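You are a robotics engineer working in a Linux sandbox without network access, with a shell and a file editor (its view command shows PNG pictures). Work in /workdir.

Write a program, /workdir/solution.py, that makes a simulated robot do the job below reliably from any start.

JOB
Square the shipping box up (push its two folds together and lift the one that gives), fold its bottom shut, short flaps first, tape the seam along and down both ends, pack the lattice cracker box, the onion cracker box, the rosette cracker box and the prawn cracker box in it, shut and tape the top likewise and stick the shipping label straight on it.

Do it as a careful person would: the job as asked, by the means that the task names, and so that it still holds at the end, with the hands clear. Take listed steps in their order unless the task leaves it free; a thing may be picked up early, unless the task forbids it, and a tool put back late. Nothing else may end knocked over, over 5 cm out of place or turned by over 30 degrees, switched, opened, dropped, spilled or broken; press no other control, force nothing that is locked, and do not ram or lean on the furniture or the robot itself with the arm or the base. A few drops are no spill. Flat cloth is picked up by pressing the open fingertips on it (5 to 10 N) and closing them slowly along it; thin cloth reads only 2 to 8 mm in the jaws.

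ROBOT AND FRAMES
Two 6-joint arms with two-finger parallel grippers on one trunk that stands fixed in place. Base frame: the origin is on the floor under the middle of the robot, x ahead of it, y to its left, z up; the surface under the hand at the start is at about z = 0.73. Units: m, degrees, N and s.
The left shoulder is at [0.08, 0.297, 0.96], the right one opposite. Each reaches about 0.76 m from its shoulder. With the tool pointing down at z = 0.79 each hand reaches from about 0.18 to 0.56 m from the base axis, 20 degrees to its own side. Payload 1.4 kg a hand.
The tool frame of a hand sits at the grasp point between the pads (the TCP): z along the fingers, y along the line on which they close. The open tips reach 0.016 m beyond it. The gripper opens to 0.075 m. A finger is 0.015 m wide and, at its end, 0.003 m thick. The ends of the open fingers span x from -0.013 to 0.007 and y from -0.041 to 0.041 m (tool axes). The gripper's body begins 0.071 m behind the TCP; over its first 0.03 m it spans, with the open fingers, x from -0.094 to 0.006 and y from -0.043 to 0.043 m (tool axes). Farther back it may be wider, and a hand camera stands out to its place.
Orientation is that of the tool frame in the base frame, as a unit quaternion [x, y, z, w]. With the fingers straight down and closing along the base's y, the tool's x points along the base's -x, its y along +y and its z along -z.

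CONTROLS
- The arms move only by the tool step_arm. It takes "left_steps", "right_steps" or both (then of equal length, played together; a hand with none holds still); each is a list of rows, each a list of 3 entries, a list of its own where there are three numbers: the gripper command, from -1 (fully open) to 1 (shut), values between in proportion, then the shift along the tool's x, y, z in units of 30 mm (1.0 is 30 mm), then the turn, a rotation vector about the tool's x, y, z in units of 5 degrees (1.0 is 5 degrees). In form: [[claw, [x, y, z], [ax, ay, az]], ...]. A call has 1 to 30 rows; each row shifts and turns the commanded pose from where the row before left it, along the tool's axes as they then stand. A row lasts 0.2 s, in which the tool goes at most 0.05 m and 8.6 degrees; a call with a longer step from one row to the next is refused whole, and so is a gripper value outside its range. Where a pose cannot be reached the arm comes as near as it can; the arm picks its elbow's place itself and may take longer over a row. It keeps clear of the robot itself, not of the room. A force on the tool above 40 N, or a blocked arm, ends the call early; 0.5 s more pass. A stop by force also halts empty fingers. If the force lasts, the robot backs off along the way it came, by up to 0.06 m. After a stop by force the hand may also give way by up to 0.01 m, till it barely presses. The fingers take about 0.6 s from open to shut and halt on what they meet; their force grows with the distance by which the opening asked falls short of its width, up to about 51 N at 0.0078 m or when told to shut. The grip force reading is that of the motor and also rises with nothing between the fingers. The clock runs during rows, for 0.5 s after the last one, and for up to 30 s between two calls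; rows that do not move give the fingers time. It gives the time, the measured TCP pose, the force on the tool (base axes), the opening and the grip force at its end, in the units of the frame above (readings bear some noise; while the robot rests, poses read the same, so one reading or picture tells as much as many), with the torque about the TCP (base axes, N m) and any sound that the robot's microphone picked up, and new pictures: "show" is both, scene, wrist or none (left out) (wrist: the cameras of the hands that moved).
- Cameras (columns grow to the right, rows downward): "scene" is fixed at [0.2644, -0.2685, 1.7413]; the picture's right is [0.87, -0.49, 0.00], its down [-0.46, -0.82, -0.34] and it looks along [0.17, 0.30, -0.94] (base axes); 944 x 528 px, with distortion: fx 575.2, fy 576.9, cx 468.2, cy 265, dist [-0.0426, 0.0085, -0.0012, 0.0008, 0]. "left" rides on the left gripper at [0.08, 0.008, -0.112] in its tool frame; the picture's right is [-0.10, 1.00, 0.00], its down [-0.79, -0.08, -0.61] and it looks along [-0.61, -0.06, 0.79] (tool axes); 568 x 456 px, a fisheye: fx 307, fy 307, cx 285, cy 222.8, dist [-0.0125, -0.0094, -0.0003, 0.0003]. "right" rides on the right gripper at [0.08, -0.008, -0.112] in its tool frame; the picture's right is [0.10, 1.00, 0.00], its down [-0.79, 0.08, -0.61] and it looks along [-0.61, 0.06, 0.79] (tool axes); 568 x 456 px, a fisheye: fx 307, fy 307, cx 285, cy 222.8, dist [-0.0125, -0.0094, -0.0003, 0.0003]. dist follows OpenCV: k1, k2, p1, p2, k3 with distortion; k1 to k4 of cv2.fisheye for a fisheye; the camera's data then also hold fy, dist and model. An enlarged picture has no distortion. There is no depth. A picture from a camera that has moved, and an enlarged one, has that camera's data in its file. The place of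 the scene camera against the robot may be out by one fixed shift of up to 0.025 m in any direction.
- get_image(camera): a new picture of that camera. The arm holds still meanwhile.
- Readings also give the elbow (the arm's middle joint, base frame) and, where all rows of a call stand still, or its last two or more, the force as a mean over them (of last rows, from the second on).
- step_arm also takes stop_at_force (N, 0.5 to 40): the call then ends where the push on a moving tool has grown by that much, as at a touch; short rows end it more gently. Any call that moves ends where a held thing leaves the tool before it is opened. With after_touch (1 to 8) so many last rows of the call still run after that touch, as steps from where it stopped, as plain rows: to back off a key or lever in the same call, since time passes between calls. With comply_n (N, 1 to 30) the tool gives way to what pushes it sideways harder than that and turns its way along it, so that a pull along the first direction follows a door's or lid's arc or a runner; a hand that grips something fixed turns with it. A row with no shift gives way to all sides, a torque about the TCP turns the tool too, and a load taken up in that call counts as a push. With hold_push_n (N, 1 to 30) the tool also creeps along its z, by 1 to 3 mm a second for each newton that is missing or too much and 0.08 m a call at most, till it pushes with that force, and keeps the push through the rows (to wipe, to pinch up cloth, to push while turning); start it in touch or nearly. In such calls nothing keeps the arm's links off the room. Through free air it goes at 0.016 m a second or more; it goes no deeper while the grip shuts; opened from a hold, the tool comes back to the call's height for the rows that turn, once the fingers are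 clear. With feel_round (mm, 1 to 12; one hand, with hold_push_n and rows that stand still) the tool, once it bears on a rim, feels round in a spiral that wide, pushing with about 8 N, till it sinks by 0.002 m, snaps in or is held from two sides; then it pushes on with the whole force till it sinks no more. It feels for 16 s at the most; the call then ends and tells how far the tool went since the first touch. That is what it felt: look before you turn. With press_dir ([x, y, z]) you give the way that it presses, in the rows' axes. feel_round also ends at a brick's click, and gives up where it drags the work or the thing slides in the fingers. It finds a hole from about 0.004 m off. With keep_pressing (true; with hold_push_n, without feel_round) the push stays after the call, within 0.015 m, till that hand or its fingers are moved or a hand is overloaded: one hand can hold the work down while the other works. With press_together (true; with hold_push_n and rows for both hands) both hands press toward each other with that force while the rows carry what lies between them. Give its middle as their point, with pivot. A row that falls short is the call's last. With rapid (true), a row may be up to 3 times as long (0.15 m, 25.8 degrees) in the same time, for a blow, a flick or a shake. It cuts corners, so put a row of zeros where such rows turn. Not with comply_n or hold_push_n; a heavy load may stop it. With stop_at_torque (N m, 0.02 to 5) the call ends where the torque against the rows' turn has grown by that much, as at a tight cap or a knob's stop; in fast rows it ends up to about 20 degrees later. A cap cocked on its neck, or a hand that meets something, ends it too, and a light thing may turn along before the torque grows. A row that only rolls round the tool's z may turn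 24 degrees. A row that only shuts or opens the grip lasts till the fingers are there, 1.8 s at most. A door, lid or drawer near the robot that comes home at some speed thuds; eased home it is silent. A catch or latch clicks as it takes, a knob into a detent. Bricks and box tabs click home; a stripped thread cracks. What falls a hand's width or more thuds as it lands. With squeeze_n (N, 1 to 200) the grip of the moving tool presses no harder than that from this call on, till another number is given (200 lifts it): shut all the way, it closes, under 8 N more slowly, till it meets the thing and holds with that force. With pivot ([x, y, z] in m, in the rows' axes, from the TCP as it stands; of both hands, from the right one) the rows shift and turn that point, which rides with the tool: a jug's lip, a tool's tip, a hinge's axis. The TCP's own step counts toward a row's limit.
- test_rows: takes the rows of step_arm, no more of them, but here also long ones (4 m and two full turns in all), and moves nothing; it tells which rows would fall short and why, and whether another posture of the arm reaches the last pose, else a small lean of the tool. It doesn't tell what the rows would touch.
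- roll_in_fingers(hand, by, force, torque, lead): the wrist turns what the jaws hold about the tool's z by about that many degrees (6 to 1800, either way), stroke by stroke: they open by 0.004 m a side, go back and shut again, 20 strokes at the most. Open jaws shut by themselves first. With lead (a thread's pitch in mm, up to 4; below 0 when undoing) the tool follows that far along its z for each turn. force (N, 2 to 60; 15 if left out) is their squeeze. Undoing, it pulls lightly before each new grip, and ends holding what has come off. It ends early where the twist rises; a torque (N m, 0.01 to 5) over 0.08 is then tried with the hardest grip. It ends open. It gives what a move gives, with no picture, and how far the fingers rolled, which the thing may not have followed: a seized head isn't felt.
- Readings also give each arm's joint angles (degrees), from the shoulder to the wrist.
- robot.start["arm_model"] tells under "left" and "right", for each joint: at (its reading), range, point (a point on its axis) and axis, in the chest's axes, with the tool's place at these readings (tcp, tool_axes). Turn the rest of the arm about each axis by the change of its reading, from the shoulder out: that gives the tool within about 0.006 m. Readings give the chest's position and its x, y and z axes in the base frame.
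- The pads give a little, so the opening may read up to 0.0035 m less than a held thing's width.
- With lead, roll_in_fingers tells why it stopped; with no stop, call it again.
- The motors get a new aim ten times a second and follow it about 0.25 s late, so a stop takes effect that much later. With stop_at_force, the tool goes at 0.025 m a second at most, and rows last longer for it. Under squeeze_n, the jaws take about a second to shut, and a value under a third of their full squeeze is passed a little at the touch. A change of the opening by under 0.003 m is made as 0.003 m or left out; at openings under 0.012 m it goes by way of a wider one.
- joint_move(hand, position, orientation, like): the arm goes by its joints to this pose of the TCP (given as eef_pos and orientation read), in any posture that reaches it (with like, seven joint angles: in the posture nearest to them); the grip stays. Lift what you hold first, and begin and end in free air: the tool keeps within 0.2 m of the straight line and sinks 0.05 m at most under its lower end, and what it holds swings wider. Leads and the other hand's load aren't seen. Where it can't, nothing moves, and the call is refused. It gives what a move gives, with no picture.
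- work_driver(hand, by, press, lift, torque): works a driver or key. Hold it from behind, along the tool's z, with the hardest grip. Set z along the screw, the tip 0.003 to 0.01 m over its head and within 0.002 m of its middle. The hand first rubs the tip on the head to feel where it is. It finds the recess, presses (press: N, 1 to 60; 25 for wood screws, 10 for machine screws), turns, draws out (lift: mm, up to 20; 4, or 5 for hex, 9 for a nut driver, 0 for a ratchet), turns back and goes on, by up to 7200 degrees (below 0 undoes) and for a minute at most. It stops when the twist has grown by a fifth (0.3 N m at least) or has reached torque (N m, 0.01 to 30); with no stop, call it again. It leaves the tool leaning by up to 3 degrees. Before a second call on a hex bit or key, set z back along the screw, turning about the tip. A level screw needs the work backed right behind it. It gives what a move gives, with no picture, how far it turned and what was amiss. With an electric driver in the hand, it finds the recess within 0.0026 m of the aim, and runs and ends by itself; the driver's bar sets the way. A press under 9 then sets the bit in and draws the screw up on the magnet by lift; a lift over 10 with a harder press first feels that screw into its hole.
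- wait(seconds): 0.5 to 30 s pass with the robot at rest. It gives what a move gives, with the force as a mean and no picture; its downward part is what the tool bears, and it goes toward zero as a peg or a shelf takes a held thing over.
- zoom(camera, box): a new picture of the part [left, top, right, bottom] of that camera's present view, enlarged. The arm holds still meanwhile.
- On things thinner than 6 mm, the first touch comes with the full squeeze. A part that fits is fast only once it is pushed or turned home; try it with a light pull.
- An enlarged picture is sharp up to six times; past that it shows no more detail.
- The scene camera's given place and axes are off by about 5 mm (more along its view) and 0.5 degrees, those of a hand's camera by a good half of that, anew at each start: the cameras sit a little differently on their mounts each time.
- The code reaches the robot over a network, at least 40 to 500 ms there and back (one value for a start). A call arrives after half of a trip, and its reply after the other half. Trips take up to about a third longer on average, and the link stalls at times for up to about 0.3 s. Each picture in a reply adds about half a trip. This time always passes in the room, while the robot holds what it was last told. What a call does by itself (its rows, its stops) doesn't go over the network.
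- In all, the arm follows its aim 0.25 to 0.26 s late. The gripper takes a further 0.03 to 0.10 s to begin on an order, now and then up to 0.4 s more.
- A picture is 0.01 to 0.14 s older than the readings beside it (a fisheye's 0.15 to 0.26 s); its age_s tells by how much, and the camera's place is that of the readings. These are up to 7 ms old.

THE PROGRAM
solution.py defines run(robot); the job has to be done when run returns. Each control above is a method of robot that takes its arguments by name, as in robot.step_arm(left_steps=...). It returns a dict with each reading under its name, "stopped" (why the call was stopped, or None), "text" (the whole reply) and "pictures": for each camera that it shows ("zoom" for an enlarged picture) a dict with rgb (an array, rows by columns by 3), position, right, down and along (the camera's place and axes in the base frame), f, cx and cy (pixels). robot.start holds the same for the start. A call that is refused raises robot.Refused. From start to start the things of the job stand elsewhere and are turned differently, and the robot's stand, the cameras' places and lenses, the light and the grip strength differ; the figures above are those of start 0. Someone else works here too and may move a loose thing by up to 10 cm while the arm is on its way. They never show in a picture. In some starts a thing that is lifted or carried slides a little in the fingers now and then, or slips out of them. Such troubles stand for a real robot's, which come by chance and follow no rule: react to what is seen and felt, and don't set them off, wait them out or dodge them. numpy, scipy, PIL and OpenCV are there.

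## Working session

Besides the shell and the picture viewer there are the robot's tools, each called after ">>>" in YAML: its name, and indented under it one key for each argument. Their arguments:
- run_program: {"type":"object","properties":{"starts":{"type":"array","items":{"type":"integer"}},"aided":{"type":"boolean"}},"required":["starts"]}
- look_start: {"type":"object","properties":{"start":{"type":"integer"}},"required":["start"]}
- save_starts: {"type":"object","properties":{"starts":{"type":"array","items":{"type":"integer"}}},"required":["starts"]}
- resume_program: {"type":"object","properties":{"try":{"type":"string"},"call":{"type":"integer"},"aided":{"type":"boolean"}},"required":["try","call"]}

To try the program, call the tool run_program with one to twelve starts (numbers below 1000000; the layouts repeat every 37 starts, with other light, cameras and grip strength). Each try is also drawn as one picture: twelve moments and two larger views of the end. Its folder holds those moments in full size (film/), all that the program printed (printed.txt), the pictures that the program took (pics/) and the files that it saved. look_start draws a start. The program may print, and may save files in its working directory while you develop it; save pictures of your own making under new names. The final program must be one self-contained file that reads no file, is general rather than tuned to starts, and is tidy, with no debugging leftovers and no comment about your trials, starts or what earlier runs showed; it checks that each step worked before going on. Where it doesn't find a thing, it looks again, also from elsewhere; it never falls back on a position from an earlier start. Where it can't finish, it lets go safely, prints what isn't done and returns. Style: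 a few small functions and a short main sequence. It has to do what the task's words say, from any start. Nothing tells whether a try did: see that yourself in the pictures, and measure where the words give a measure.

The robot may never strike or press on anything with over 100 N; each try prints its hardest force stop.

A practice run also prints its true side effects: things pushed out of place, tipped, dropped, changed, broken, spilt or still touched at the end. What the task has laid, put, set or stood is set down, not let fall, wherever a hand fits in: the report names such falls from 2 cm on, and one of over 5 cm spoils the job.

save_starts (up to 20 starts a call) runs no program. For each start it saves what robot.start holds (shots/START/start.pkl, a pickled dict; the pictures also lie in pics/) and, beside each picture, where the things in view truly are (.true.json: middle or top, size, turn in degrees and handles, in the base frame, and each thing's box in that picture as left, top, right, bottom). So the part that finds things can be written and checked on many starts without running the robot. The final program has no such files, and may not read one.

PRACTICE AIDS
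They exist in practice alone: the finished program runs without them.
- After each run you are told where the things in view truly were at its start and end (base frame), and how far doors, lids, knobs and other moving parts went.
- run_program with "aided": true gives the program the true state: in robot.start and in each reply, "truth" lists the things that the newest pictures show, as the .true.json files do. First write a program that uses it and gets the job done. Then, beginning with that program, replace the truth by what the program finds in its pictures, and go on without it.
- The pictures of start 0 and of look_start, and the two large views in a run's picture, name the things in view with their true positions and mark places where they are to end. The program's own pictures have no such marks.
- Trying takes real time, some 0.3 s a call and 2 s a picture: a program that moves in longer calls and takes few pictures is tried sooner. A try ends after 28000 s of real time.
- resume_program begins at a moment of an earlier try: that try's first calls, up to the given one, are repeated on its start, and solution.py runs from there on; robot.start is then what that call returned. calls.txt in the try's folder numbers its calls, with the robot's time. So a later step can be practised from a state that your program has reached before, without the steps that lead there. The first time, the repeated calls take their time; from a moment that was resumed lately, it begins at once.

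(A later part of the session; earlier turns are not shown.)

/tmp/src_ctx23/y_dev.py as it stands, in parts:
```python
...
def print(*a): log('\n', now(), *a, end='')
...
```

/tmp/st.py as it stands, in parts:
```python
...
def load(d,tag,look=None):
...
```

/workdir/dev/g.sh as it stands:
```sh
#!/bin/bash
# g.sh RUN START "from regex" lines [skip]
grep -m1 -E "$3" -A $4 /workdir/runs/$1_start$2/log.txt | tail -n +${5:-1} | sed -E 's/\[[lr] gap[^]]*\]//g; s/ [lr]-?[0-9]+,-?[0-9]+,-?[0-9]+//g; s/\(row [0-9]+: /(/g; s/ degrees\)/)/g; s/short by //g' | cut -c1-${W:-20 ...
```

View /workdir/pics/a.png

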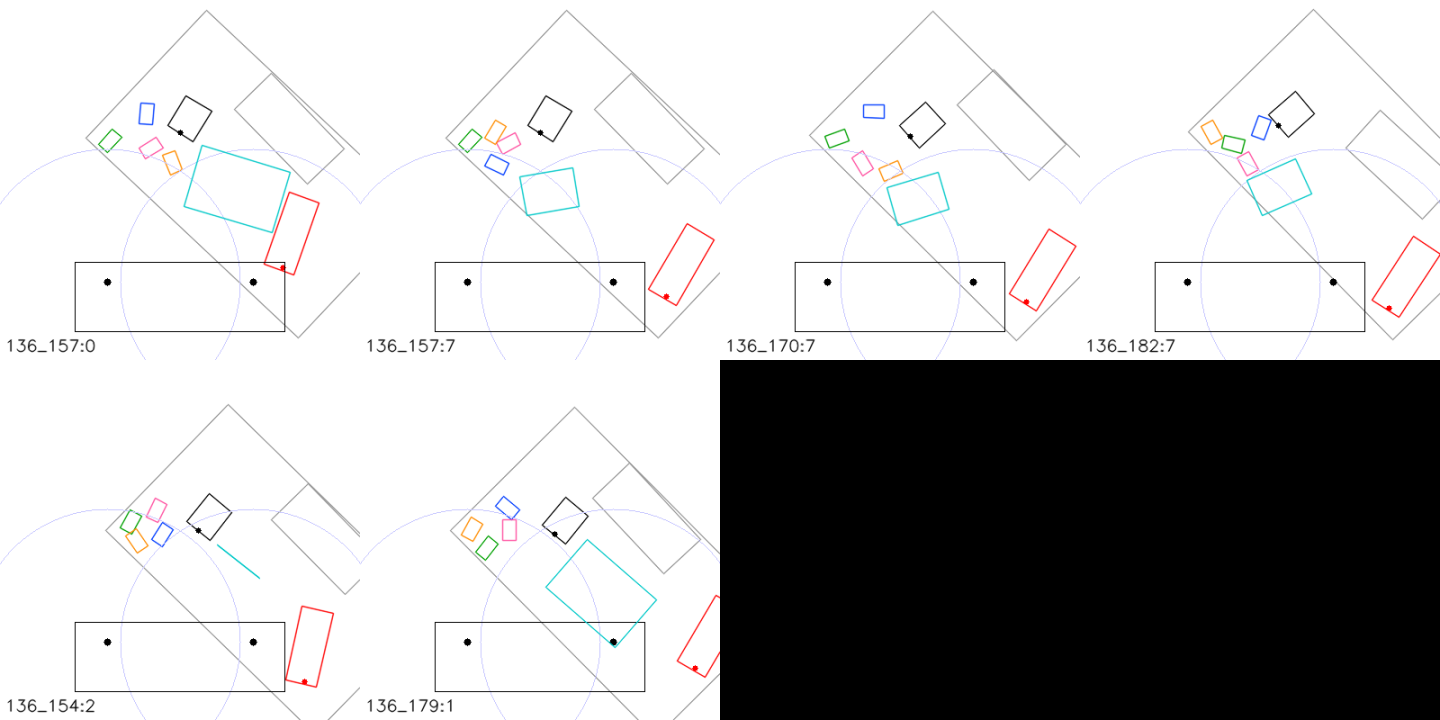

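```bash
cd /workdir && cat > /tmp/q2.py <<'E'
import pickle,glob,sys,numpy as np
for r in sys.argv[1:]:
    d='/workdir/runs/'+r.replace('_','_start'); out=[]
    fs=sorted(glob.glob(d+'/find_*.pkl'),key=lambda f:int(f.split('_')[-1][:-4]))
    last={}
    for f in fs:
        g=pickle.load(open(f,'rb')); n=g['name']; A=g['after']
        if n in('lattice','onion','rosette','prawn') and A is not None and g['true'] is not None:
            s='%s %.0f,%.0f,%.0f%s'%(n[:3],g['true'][0]*1000,g['true'][1]*1000,g['true'][2],'' if abs(A[2,3]-0.749)<.002 else ' z%.0f'%(A[2,3]*1000))+('' if g['ok'] else ' NF')
            if last.get(n)!=s: out.append('#'+f.split('_')[-2]+' '+s)
            last[n]=s
    print(r,'; '.join(out)[:int(__import__('os').environ.get('W',1300))])
E
python3 /tmp/q2.py 136_157 136_170 136_154 136_182 136_176
```

```text
136_157 #55 lat 551,15,-160; #55 oni 649,267,136; #55 ros 613,101,-60; #55 pra 752,114,-6; #100 lat 681,157,147; #104 pra 760,110,-9; #119 pra 548,161,63 z757; #124 ros 629,107,-65; #540 lat 659,178,147; #581 pra 671,207,-150 z757; #600 pra 671,202,-137; #603 pra 671,202,-137 z757; #611 pra 671,202,-137; #614 pra 671,202,-137 z757; #631 pra 677,203,-138; #635 pra 677,203,-138 z757; #652 pra 678,205,-138; #656 pra 678,205,-138 z757; #672 pra 675,206,-134; #675 pra 675,206,-134 z757; #693 pra 674,202,-144 z757; #711 pra 672,201,-139 z757; #731 pra 675,204,-138; #735 pra 675,204,-138 z757; #779 pra 673,207,-140 z757; #797 pra 672,203,-141 z757; #816 pra 674,203,-140 z757; #835 pra 675,205,-141 z757; #854 pra 674,203,-141 z757; #872 pra 675,206,-138 z757; #891 pra 678,204,-141; #894 pra 678,204,-141 z757; #911 pra 676,206,-137 z757; #929 pra 674,201,-139 z757; #947 pra 675,203,-139 z757; #967 pra 676,203,-140 z757; #986 pra 679,203,-139 z757;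 #1005 pra 677,203,-140 z757; #1024 pra 676,204,-140 z757; #1044 pra 674,205,-140 z757; #1062 pra 677,203,-140 z757; #1081 pra 675,203,-140 z757; #1100 pra 675,201,-141 z757; #1118 pra 676,201,-143 z757; #1162 pra 677,202,-141 z757; #1180 pra 677,202,-142 z757; #1198 pra 676,198,-142 z757; #1217 pra 676,204,-142 z757; #1236 pra 678,203,-139 z757; #1255 p
136_170 #55 lat 483,84,109; #55 oni 650,254,-69; #55 ros 610,33,-117; #55 pra 703,107,103; #104 lat 521,36,112; #112 ros 614,32,-114; #127 ros 548,151,-148; #141 pra 763,102,84; #544 lat 519,35,112 NF; #670 lat 519,35,112; #681 lat 522,37,116 NF
136_154 #55 lat 333,18,-116; #55 oni 468,74,-124; #55 ros 457,-51,-135; #55 pra 656,-26,165; #67 lat 296,-63,-116 NF; #67 lat 296,-63,-116; #84 oni 558,191,-31; #102 ros 603,87,153; #121 lat 478,162,30; #140 pra 506,62,146
136_182 #55 lat 489,31,-35; #55 oni 603,109,78; #55 ros 587,-51,-133; #55 pra 684,-1,160; #90 lat 662,200,31; #108 ros 540,54,-150; #113 oni 610,114,80; #121 oni 614,112,78; #134 pra 692,-6,159 NF; #667 lat 662,200,30; #692 oni 645,112,109; #720 ros 601,23,-147 NF; #726 ros 601,23,-147; #730 pra 692,-6,159; #745 pra 671,177,152; #772 ros 560,31,-122 NF; #779 ros 560,31,-122; #791 ros 566,26,-120; #804 ros 569,23,-120; #817 ros 575,19,-119; #830 ros 579,13,-123; #843 ros 589,5,-124; #855 ros 593,1,-119; #867 ros 599,0,-111; #879 ros 608,-8,-104; #892 ros 620,-21,-93; #904 ros 624,-22,-93; #916 ros 629,-26,-92; #929 ros 629,-28,-89; #942 ros 633,-31,-88; #981 ros 637,-35,-84; #994 ros 640,-39,-81; #1007 ros 645,-42,-78; #1020 ros 651,-45,-76; #1033 ros 653,-47,-72; #1046 ros 660,-47,-72; #1059 ros 664,-49,-70; #1074 ros 667,-49,-67; #1087 ros 671,-48,-64; #1100 ros 674,-48,-62; #1113 ros 676,-48,-58; #1129 ros 665,180,-30
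136_176 #55 lat 485,-2,-139; #55 oni 581,117,26; #55 ros 609,-83,-133; #55 pra 712,82,128; #102 lat 676,203,150; #122 ros 626,55,-149; #141 oni 600,124,32; #160 pra 525,60,121; #535 lat 733,163,150; #552 lat 674,206,151; #577 pra 531,67,123; #592 pra 676,203,149; #620 oni 605,126,33; #634 oni 674,203,-29; #662 ros 624,54,-146 NF; #669 ros 624,54,-146; #700 ros 574,110,90
```

```bash
cd /workdir && f(){ W=230 dev/g.sh 136 $1 "^== $2" $3 | sed -E 's/SHORT [0-9]+ [lr] \([^)]*\)?/SH/g; s/ spot \([^)]*\) [0-9-]+//g; s/ JUMP[lr] moved [0-9]+ [0-9]+ [0-9.]+s/ J/g'; }; f 170 0 10; f 170 7 14; f 154 0 14; f 182 0 12; f 182 7 22
```

```text
== 0 make_room #55 t=99 gun 11,1/-3; gun 9,-2/0; gun 8,-3/1; gun 9,-2/0;
 #76 take r gun 7 gun 7,-2/0; w22 True
 #83 put gun (0.025,-0.550,-30) inhand 0 -17,-0,-1 80 gun 7,-4/0;
 #93 take l lat 8 lat 3,-1/-0; STOP 99 in row 3 (left hand): the force on the tool passed its limit a  lat -3,1/1; w75 False J
 #106 take r ros 4 J ros 6,3/-0; w55 True
 #118 put ros (0.550,0.150,-150) ros 2,3/-0;
 #130 take l pra -5 pra 1,5/-0; pra 1,5/5; w75 False
== 1 unfold #141 t=283
 #146 slide (0.397,-0.202,-110) mv1 2[-0,0,-0,-0] 97 T2[0,-,0,0] e3,0,-1/0 
 #154 slide (0.444,-0.272,-111) mv5 2[-0,0,-0,-0] 94 T2[0,-0,-0,0] e3,-0,-0/0 
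 #158 slide (0.444,-0.272,-111) mv0 2[-0,0,-0,-0] 96 T2[0,-0,-0,0] e3,-0,-0/0 
== 7 pack #491 t=826
 #491 take l oni 5 oni 1,6/1; w57 True
 #503 stow (0.406,-0.078,-73) mv4 89[-3,2,-3,2] 78 T88[0,-1,1,-2] e5,-2,4/180 
 #515 take l ros 5 ros 1,5/0; w55 True
 #528 stow (0.420,-0.078,-72) mv14 89[-5,2,-3,1] 83 T88[-1,-1,1,-1] e4,-2,4/179 
 #540 take l lat 1 lat False; lat False; lat False; lat False; lat False; lat False;
 #570 Trouble: the lattice was not found pack take take
== 57 recover #570 t=991
 #579 locate (0.403,-0.082,-71) mv17 89[-2,-2,-4,1] 92 T88[-1,-1,-,-1] e3,2,4/-180 
== 106 turn_over #579 t=1009
 #583 take (0.405,-0.085,-71) mv3 89[-2,-0,-5,2] 84 T88[-1,-1,1,-1] e5,-0,4/180 
 #596 turn_over (0.401,-0.082,-75) mv7 89[-3,-0,-4,0] 83 T88[-1,-1,1,-1] e5,-1,4/180 
== 107 pack #596 t=1033
 #596 take l lat 7 lat False; lat False; lat False; lat False; lat False; lat False;
 #627 Trouble: the lattice was not found pack take take
== 0 make_room #55 t=90
 #56 take l lat 8 lat -1,3/1; lat False; lat -0,2/1; w75 False
 #68 take l oni 8 oni -1,7/1; w54 True
 #76 put oni (0.550,0.200,-30) oni -3,11/1;
 #85 take l ros 5 ros -1,6/1; w55 True
 #93 put ros (0.600,0.100,150) ros -1,11/1;
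 #103 take l lat 8 lat -0,1/1; w54 True
 #112 put lat (0.475,0.175,30) lat 1,15/4;
 #122 take l pra 6 pra 1,10/1; w56 True
 #131 put pra (0.500,0.075,150) pra -1,10/0;
== 1 unfold #140 t=270
 #145 slide (0.258,-0.275,-164) mv1 2[-0,0,0,0] 91 T2[0,-,0,0] e3,2,-1/1 
 #152 slide (0.368,-0.277,-134) mv3 2[-0,0,0,0] 86 T2[0,-0,-0,0] e1,3,-0/1 
 #155 slide (0.368,-0.277,-134) mv2 2[-0,0,0,0] 86 T2[0,-0,-0,0] e1,3,-1/1 
 #158 slide (0.369,-0.280,-129) mv2 2[-0,0,0,0] 73 T2[0,-0,-0,0] e1,2,-0/1 
== 0 make_room #55 t=88
 #55 take r gun 3 gun 8,-2/-1; w22 True
 #63 put gun (0.000,-0.575,-30) inhand 0 -15,0,-1 60 gun 5,-4/-0;
 #73 take l lat 8 lat 13,-2/-1; w54 True
 #81 put lat (0.675,0.200,30) lat 14,-2/-2;
 #91 take r ros 8 ros 9,-2/-1; w54 True
 #99 put ros (0.550,0.050,-150) ros 9,-4/-1;
 #110 take l oni 1 oni 14,-1/-1; oni 14,-2/-2; w75 False
 #122 take l pra -9 pra 12,-3/-0;   STOP 130 in row 5 (left hand): the arm was blocked (hand on something o  pra False; w75 False
== 1 unfold #134 t=250 J J
 #141 slide (0.411,-0.276,-152) mv1 2[-0,0,-0,0] 96 T2[0,-0,0,0] e7,-2,0/-1 
 #149 slide (0.424,-0.245,-119) mv5 2[-0,0,-0,-0] 92 T2[0,-0,0,0] e7,-3,-0/-1 
 #153 slide (0.424,-0.245,-119) mv1 2[0,0,-0,-0] 95 T2[0,-0,0,0] e8,-2,-0/-1 
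== 7 pack #663 t=1040
 #663 take l lat 7 lat 13,1/-0; w54 True
 #676 stow (0.448,-0.077,-66) mv4 89[1,-2,5,-3] 89 T89[1,-0,7,-0] e6,-0,4/-1 
 #689 take l oni 0 oni 14,-3/-2; w75 False
 #692 take l oni 5 oni 14,1/-1; w54 True
 #704 stow (0.456,-0.072,-65) mv10 89[1,-3,5,-3] 80 T89[1,-0,7,-0] e5,3,4/-1 
 #717 take l ros -3 ros False; ros False; ros 15,-5/-2; w75 False
 #727 take l pra 2 pra 13,-3/-1; w54 True
 #736 put pra (0.675,0.175,150) pra 15,-1/-1;
 #745 take l pra 7 pra 14,-1/-1; w54 True
 #756 stow (0.438,-0.080,-65) mv19 89[0,-3,5,-3] 81 T89[-1,-0,5,-0] e7,3,4/-1 
 #768 take l ros -4 ros False; ros False; ros 13,-3/-1; w75 False
 #780 take l ros 0 ros 14,-5/-1; ros 15,-3/-1; w75 False
 #792 take l ros 0 ros 15,-3/-1; ros 15,-2/-0; w75 False
 #805 take l ros 0 ros 15,-5/-0; ros 17,-2/0; w75 False
 #818 take l ros -0 ros 15,-2/-0; ros 15,-3/-1; w75 False
 #831 take l ros -0 ros 14,-6/-1; ros 16,-4/0; w75 False
 #844 take l ros -3 ros 15,-6/0; ros 17,-4/1; w75 False
 #856 take l ros -2 ros 17,-4/1; ros 17,-2/-0; w75 False
 #868 take l ros -2 ros 14,-4/0; ros 15,-3/-1; w75 False
 #880 take l ros -2 ros 15,-4/-1; ros 14,-3/-1; w75 False
 #893 take l ros 1 ros 14,-4/-1; ros 15,-3/-1; w75 False
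 #905 take l ros 1 ros 15,-3/-1; ros 15,-3/-0; w75 False
```

```bash
cd /workdir && cat /tmp/v5.py; ls runs/136_start170/find_* | sort -t_ -k3 -n | sed -n 12,24p | tr '\n' ' '; sed -n 93,105p runs/136_start170/calls.txt | tr '\n' ';'; grep -a "^ #93 take" runs/136_start170/log.txt; sed -n 780,793p runs/136_start182/calls.txt | tr '\n' ';';  grep -a "^ #780 take\|^ #792 take\|^ #110 take\|^ #122 take" runs/136_start182/log.txt
```

```text
exec(open('/tmp/h2.py').read())
ims=[]
for a in sys.argv[1:]:
    d,n=a.split(':'); d='/workdir/runs/'+d.replace('_','_start'); f=sorted(glob.glob(f'{d}/find_{n}_*.pkl'))[0]; L=pickle.load(open(f,'rb')); vs=undump(d,L['views']); print(L['name'],L['true'],spot_of(L['at'][L['name']]) if L['name'] in L['at'] else None,len(vs))
    ims+=[draw(v) for v in vs[:3]]
tile(ims,3,520)
runs/136_start170/find_76_12.pkl runs/136_start170/find_79_13.pkl runs/136_start170/find_92_14.pkl runs/136_start170/find_96_15.pkl runs/136_start170/find_104_16.pkl runs/136_start170/find_112_17.pkl runs/136_start170/find_127_18.pkl runs/136_start170/find_133_19.pkl runs/136_start170/find_141_20.pkl runs/136_start170/find_354_21.pkl runs/136_start170/find_425_22.pkl runs/136_start170/find_495_23.pkl runs/136_start170/find_519_24.pkl 93 193.6 s step_arm;94 197.3 s step_arm;95 197.6 s get_image;96 197.9 s get_image;97 199.5 s step_arm;98 201.2 s step_arm;99 202.9 s step_arm;100 206.4 s step_arm;101 208.3 s step_arm;102 209.7 s step_arm;103 209.9 s get_image;104 210.3 s get_image;105 211.7 s joint_move; #93 take l lat 8 lat 3,-1/-0; STOP 99 in row 3 (left hand): the force on the tool passed its limit a [l gap40/5 q1,3,2,-0,-2,-0 f4] lat -3,1/1; w75 False spot (0.452,-0.028,-80) 14 spot (0.452,-0.028,-80) 14 JUMPl moved 1 0 2.0s
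780 1273.1 s step_arm;781 1278.6 s step_arm;782 1278.7 s get_image;783 1278.9 s get_image;784 1280.6 s step_arm;785 1282.2 s step_arm;786 1283.0 s step_arm;787 1285.2 s step_arm;788 1286.9 s step_arm;789 1288.3 s step_arm;790 1288.4 s get_image;791 1288.5 s get_image;792 1292.4 s step_arm;793 1295.4 s step_arm; #110 take l oni 1 oni 14,-1/-1; oni 14,-2/-2; w75 False spot (0.464,-0.064,-66) 3 spot (0.464,-0.064,-66) 3
 #122 take l pra -9 pra 12,-3/-0; [l gap120/13 q-0,7,3,4,1,0 f18] [l gap120/14 q-0,6,3,5,0,-0 f19] STOP 130 in row 5 (left hand): the arm was blocked (hand on something o [l gap127/16 q-0,6,3,6,0,-0 f1] pra False; w75 False spot (0.464,-0.064,-66) 3
 #780 take l ros 0 ros 14,-5/-1; ros 15,-3/-1; w75 False
 #792 take l ros 0 ros 15,-3/-1; ros 15,-2/-0; w75 False
```

```bash
cd /workdir; wc -l src/*.py; cat src/e_things.py src/j_pack.py
```

```text
   161 src/a_geometry.py
   316 src/b_arms.py
   332 src/c_vision.py
   245 src/d_scene.py
   118 src/e_poses.py
   220 src/e_things.py
   361 src/f_box.py
   190 src/g_fold.py
   123 src/h_tape.py
    64 src/i_flip.py
    68 src/j_pack.py
    77 src/k_label.py
    95 src/x_main.py
   167 src/y_dev.py
    29 src/z_main.py
  2566 total


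# ---------------------------------------------------------------- the tape gun and the cracker boxes

def from_above(places, z, ends, pitches):
    """Grips across a thing's y."""
    x, end, pitch = grid(places, ends, pitches).T
    return pose(np.c_[x, 0 * x, z + 0 * x], down(end, pitch))


LOOSE = ("gun",) + CRACKERS
HANDLE_GRIPS = np.vstack([from_above([0.025], -0.004, [0], range(10, 51, 10)), from_above([0.03], -0.004, [180], range(-30, 31, 10))])
CRACKER_GRIPS = from_above((-0.022, 0, 0.022), 0.003, (0, 180), range(-30, 61, 10))
NOSE_GRIPS = pose(ROLLER + 0.008 * Z, down(*grid((-30, 150), range(-20, 41, 10)).T))
GUN_STEPS = grid(*[np.arange(-0.16, 0.17, 0.02)] * 2, range(-60, 61, 15))
PACKING_GRIPS = np.array([CRACKER_GRIP, HALF_TURN @ CRACKER_GRIP])
SLANTS = grid((0, -11, 11, -22, 22, -40, 40), (0, -6, 6), (0, -11, 11))


def holding(arm, name, grip):
    """Notes that the arm holds a thing by this grip."""
    T, arm.grip = inverse(grip), grip
    if name == "gun":
        arm.carry([[*place(T, HUB), 0.055], [*place(T, ROLLER), 0.022], [*place(T, -0.05 * X), 0.02]], 5, place(T, 0.11 * X), place(T, ROLLER), name)
    else:
        arm.carry([[*place(T, x * X), 0.03] for x in (-0.025, 0.025)], 0.5, name=name)
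    return arm


def span(name):
    return 0.058 if name == "gun" else OPEN


def hovering(T):
    return raised(backed(T, 0.035), 0.04)


def handling(scene, arm, name, T):
    """How easily the open hand gets to poses at a thing."""
    arm, blocks = copy.copy(arm), scene.blocks(name)
    arm.carry(None)
    return np.minimum(np.minimum(*(arm.ease(pose(), P, blocks, span(name) - 0.005, TABLE - 0.014) for P in (T, hovering(T)))), 8)


def slanted(scene, arm, name, T, grips):
    """For each grip on a thing in frame T, the easiest slant of it, which the jaws straighten as they shut, and its score."""
    R = spin(2, SLANTS[:, 2]) @ spin(0, SLANTS[:, 0]) @ spin(1, SLANTS[:, 1])
    poses = pose(grips[:, None, :3, 3] + np.maximum(np.abs(SLANTS[:, :1]) - 22, 0) / 3500 * Z, R @ grips[:, None, :3, :3])
    score = handling(scene, arm, name, T @ poses) - np.abs(SLANTS) @ [1 / 6, 1 / 8, 1 / 4]
    return poses[np.arange(len(grips)), score.argmax(1)], score.max(1)


def on_edge(scene, name):
    return scene.form[name][1] > THINGS[name][1] + 0.002


def readiness(scene, name):
    """The easiest of the grips by which a thing is used, and its score."""
    arm, grips = (scene.rig.right, GUN_GRIP[None]) if name == "gun" else (scene.rig.left, PACKING_GRIPS)
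    score = slanted(scene, arm, name, scene.at[name], grips)[1] - 99 * on_edge(scene, name)
    return grips[score.argmax()], score.max()


def take(scene, arm, name, grip):
    """Takes a thing up; returns whether it lay as expected and is in the hand."""
    rig, before, form = scene.rig, scene.at[name], scene.form[name]
    slant = slanted(scene, arm, name, before, grip[None])[0][0]
    scene.transit(arm, hovering(before @ slant), OPEN)
    scene.recheck(name)
    T = scene.at[name]
    T = T @ HALF_TURN if name in CRACKERS and T[:3, 0] @ before[:3, 0] < 0 else T
    if apart(T, before) > 0.025 or scene.form[name][1] != form[1]:
        return False
    arm.jaws = span(name)
    rig.settle({arm: blend(T @ slant, hovering(T @ slant), 0.7)})
    rig.settle({arm: T @ slant}, tolerance=0.003)
    rig.grip(arm, 0, 4, squeeze_n=200 if name == "gun" else 25)
    if abs(arm.width - (0.022 if name == "gun" else 2 * form[3][1] - 0.001)) > 0.007:
        rig.grip(arm, OPEN)
        rig.go({arm: hovering(arm.pose)})
        scene.recheck(name)
        return False
    found = (inverse(T) @ arm.pose)[:3] * [[1], [0], [1]]
    holding(arm, name, pose(found[:, 3], frame(found[:, 2], found[:, 0])))
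    scene.aside[name] = scene.at.pop(name)
    rig.go({arm: hovering(T @ slant)}, speed=0.015)
    return still_held(scene, arm, name)


def still_held(scene, arm, name):
    """Whether a thing is still in the hand; if it has slipped out, it is looked for."""
    if arm.width > 0.012:
        return True
    arm.carry(None)
    scene.rig.grip(arm, OPEN, 1)
    scene.seek(name)
    return False


def regard_gun(scene):
    """Finds by the right hand's camera how the gun sits in the fingers, in which it sags; returns whether it showed."""
    right, (faces, colours) = scene.rig.right, THINGS["gun"][0]
    pads = pose(right.grip[:3, 3])
    right.carry(None)

    def grip(x):
        return nudged(pads, x) @ inverse(pads) @ right.grip

    fit = Fit(lambda x: moved(right.pose @ inverse(grip(x)), faces), colours, np.zeros(6), (1, 6, 1, 0.005, 0.001, 0.002),
              [scene.view(right, (0.2, 0.001))], 0.015, 0.004)
    holding(right, "gun", grip(fit.x * (fit.share > 0.5)))
    return fit.share > 0.5


def put(scene, arm, name, T):
    """Sets the thing in the hand down in frame T."""
    if name == "gun" and arm.side < 0:
        regard_gun(scene)
    rig, goal = scene.rig, T @ slanted(scene, arm, name, T, arm.grip[None])[0][0]
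    scene.transit(arm, hovering(goal), speed=0.025)
    rig.settle({arm: blend(goal, hovering(goal), 0.4)}, tries=1)
    if still_held(scene, arm, name):
        rig.go({arm: (raised(goal, -0.004), -2 * Z)}, learn=0.5, touching=[arm], speed=0.006)
        arm.carry(None)
        rig.go({arm: raised(goal, -0.002)}, speed=0.006)
        rig.grip(arm, span(name))
        arm.jaws = OPEN
        rig.go({arm: hovering(arm.pose)}, speed=0.02)
        scene.at[name] = level(spot_of(T), T[2, 3])
        scene.recheck(name)


def free_frames(scene, name, z):
    """Frames in which a thing has room on its side of the table, scored by how far they are from the work and the edges."""
    if name == "gun":
        spots, outline = grid(np.arange(0, 0.6, 0.025), np.arange(-0.75, -0.35, 0.025), range(-70, 101, 10)), GUN_OUTLINE
    else:
        spots, outline = grid(np.arange(0.2, 0.7, 0.025), np.arange(0.05, 0.6, 0.025), range(0, 360, 30)), CRACKER_OUTLINE
    frames = level(spots, z)
    frames = frames[scene.room(frames, outline, (name,), -0.01) > 5]
    P = place(frames, outline)
    inside = -block_gap(P, 0, (scene.at["table"], TABLE_TOP)).max(1)
    return frames, 60 * np.minimum(length(P[..., :2] - [0.45, -0.1]).min(1), 0.36) + 40 * np.minimum(inside, 0.08)


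def grips_on(scene, name):
    return HANDLE_GRIPS if name == "gun" else CRACKER_GRIPS[np.abs(CRACKER_GRIPS[:, 0, 3]) < scene.form[name][3][0]]


def handiest(scene, names):
    """The thing that is the easiest to get hold of."""
    return max(names, key=lambda name: max(slanted(scene, arm, name, scene.at[name], grips_on(scene, name))[1].max() for arm in scene.rig.arms))


def move(scene, name, frames, worth):
    """Moves a thing to the one of the frames that is worth most and can be reached."""
    plans, family = [], grips_on(scene, name)
    for arm in scene.rig.arms:
        here = slanted(scene, arm, name, scene.at[name], family)[1]
        for k in np.argsort(-here)[:12]:
            if here[k] > max(here.max() - 4, -12):
                there = handling(scene, arm, name, frames @ family[k]) if len(frames) > 1 else slanted(scene, arm, name, frames, family[[k]])[1]
                score = 3 * np.minimum(np.minimum(there, here[k]), 5) + here[k] / 3 + worth
                plans.append((score.max(), arm, frames[score.argmax()], family[k]))
    check(plans, "the %s is out of reach" % name)
    _, arm, T, grip = max(plans, key=lambda plan: plan[0])
    if name in CRACKERS:
        scene.park(scene.rig.other(arm))
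    if take(scene, arm, name, grip):
        put(scene, arm, name, T)
    if name in CRACKERS and arm.side < 0:
        scene.park(arm)


def handle_reach(scene, frames):
    return handling(scene, scene.rig.right, "gun", frames[:, None] @ HANDLE_GRIPS[::2]).max(1)


def next_drag(scene):
    """The gun's frames on a short, free way to where its handle can be reached, and the grip by which to pull it."""
    distance, heading = grid(np.arange(0.06, 0.25, 0.02), range(-53, 18, 10)).T
    frames = scene.at["gun"] @ pose(np.linspace(0, 1, 5)[:, None, None] * distance[:, None] * toward(heading))
    room = scene.room(frames, GUN_OUTLINE[3:], ("gun",), -0.01)
    way = frames[:, (handle_reach(scene, frames[-1]) - 15 * distance + np.minimum(room.min(0) - min(room[0, 0], 4), 0)).argmax()]
    return way, NOSE_GRIPS[handling(scene, scene.rig.right, "gun", way[:, None] @ NOSE_GRIPS).min(0).argmax()]


def drag_gun(scene):
    """Pulls the gun out by its nose, for its handle cannot be reached under the trunk."""
    rig, right = scene.rig, scene.rig.right
    way, grip = next_drag(scene)
    scene.transit(right, hovering(way[0] @ grip), OPEN)
    if scene.recheck("gun") < 0.03:
        way = scene.at["gun"] @ inverse(way[0]) @ way
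        rig.settle({right: blend(grip, hovering(grip), 0.7)}, way[0])
        rig.settle({right: grip}, way[0], tolerance=0.003)
        rig.grip(right, 0, 4, squeeze_n=25)
        rig.go({right: list(way @ grip)}, learn=0.5, speed=0.01)
        rig.go({right: right.pose})
        scene.at["gun"] = level(spot_of(right.pose @ inverse(grip)), way[0, 2, 3])
        rig.grip(right, OPEN)
        rig.go({right: hovering(right.pose)}, speed=0.02)
        scene.recheck("gun")


def clear_away(scene, name, later=None):
    """Moves a thing out of the way, to where it is easy to take up for its use in the later scene; one on edge is laid over."""
    arm, grips = (scene.rig.right, GUN_GRIP[None]) if name == "gun" else (scene.rig.left, PACKING_GRIPS)
    if name == "gun" and slanted(scene, arm, name, scene.at[name], HANDLE_GRIPS)[1].max() < min(
            1, handling(scene, arm, name, scene.at[name] @ NOSE_GRIPS).max()):
        return drag_gun(scene)
    frames, score = free_frames(scene, name, THINGS[name][1])
    if not len(frames):
        return
    ready = handling(later or scene, arm, name, frames[:, None] @ grips).max(1)
    if on_edge(scene, name):
        half = scene.form[name][3]
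        R = spin(0, 60) if half[0] > half[1] else spin(1, 75)
        frames = frames @ pose((np.abs(R[2]) @ half + TABLE - THINGS[name][1]) * Z, R)
    move(scene, name, frames, np.maximum(ready, ready / 5) + score)


# ---------------------------------------------------------------- packing

SLOTS = ((1, -0.027), (-1, -0.027), (1, 0.011), (-1, 0.011))


def packing_station(box):
    left, right = box.rig.arms
    goals = [(right, flap_grip(-1)), (right, raised(flap_grip(-1), 0.03)), (left, in_box(0.045, 0, 0.178))]
    goals += [(left, in_box(0.058, 0.045 * side, z, 9 * side)) for side in (1, -1) for z in (-0.027, 0.08)]
    return Station(box.scene, UPRIGHT, (0.44, -0.02, -80), range(-14, 36, 7), goals)


def when_packing(box):
    """The scene as it will be with the box standing ready for the cracker boxes."""
    scene = copy.copy(box.scene)
    scene.at = dict(scene.at)
    Box(scene, packing_station(box).best(LOOSE)[0], 90)
    return scene


def awkward(scene):
    """The cracker boxes that are left when the left hand has taken all that it can, one after the other."""
    for name in CRACKERS * 3:
        if name in scene.at and readiness(scene, name)[1] > 1:
            del scene.at[name]
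    return [name for name in CRACKERS if name in scene.at]


def stow(box, name, side, z):
    """Lets the cracker box in the left hand down along a long wall at the right end; returns whether it got there."""
    scene, rig, left = box.scene, box.rig, box.rig.left

    def go(x, y, height, lean=0, tries=1, **options):
        rig.settle({left: in_box(x, side * y, height, side * lean)}, box.T, tries, **options)

    for _ in range(3):
        scene.transit(left, box.T @ in_box(0.045, 0, 0.178), speed=0.025)
        if not still_held(scene, left, name):
            return False
        if box.look(0.015, 1, 3) < 0.02:
            break
    go(0.045, 0, 0.135, tries=2)
    go(0.058, 0, 0.13, tries=2, tolerance=0.003)
    go(0.058, 0.02, z + 0.075, 8, learn=0.3)
    go(0.058, 0.046, z + 0.05, 10, 2, slack=0.025)
    go(0.058, 0.044, z + 0.012, 8, 2, slack=0.025)
    go(0.058, 0.042, z - 0.003, 6, learn=0.3, speed=0.007)
    left.carry(None)
    rig.grip(left, 0.063)
    rig.go({left: [in_box(0.058, 0.04 * side, z + 0.04, 8 * side), in_box(0.055, 0.02 * side, 0.09), in_box(0.05, 0, 0.175)]}, box.T, speed=0.02)
    return True


def pack(box):
    scene, left = box.scene, box.rig.left
    for _ in range(20):
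        waiting = [name for name in CRACKERS if name not in box.packed]
        if not waiting:
            scene.watch(left, box.T)
            return box.look(0.015, 1, 3)
        grip, score, name = max(((*readiness(scene, name), name) for name in waiting), key=lambda choice: choice[1])
        if score < 1:
            clear_away(scene, handiest(scene, waiting))
        elif take(scene, left, name, grip) and stow(box, name, *SLOTS[len(box.packed)]):
            box.packed.append(name)
    raise Trouble("the %s cracker box could not be packed" % waiting[0])
```

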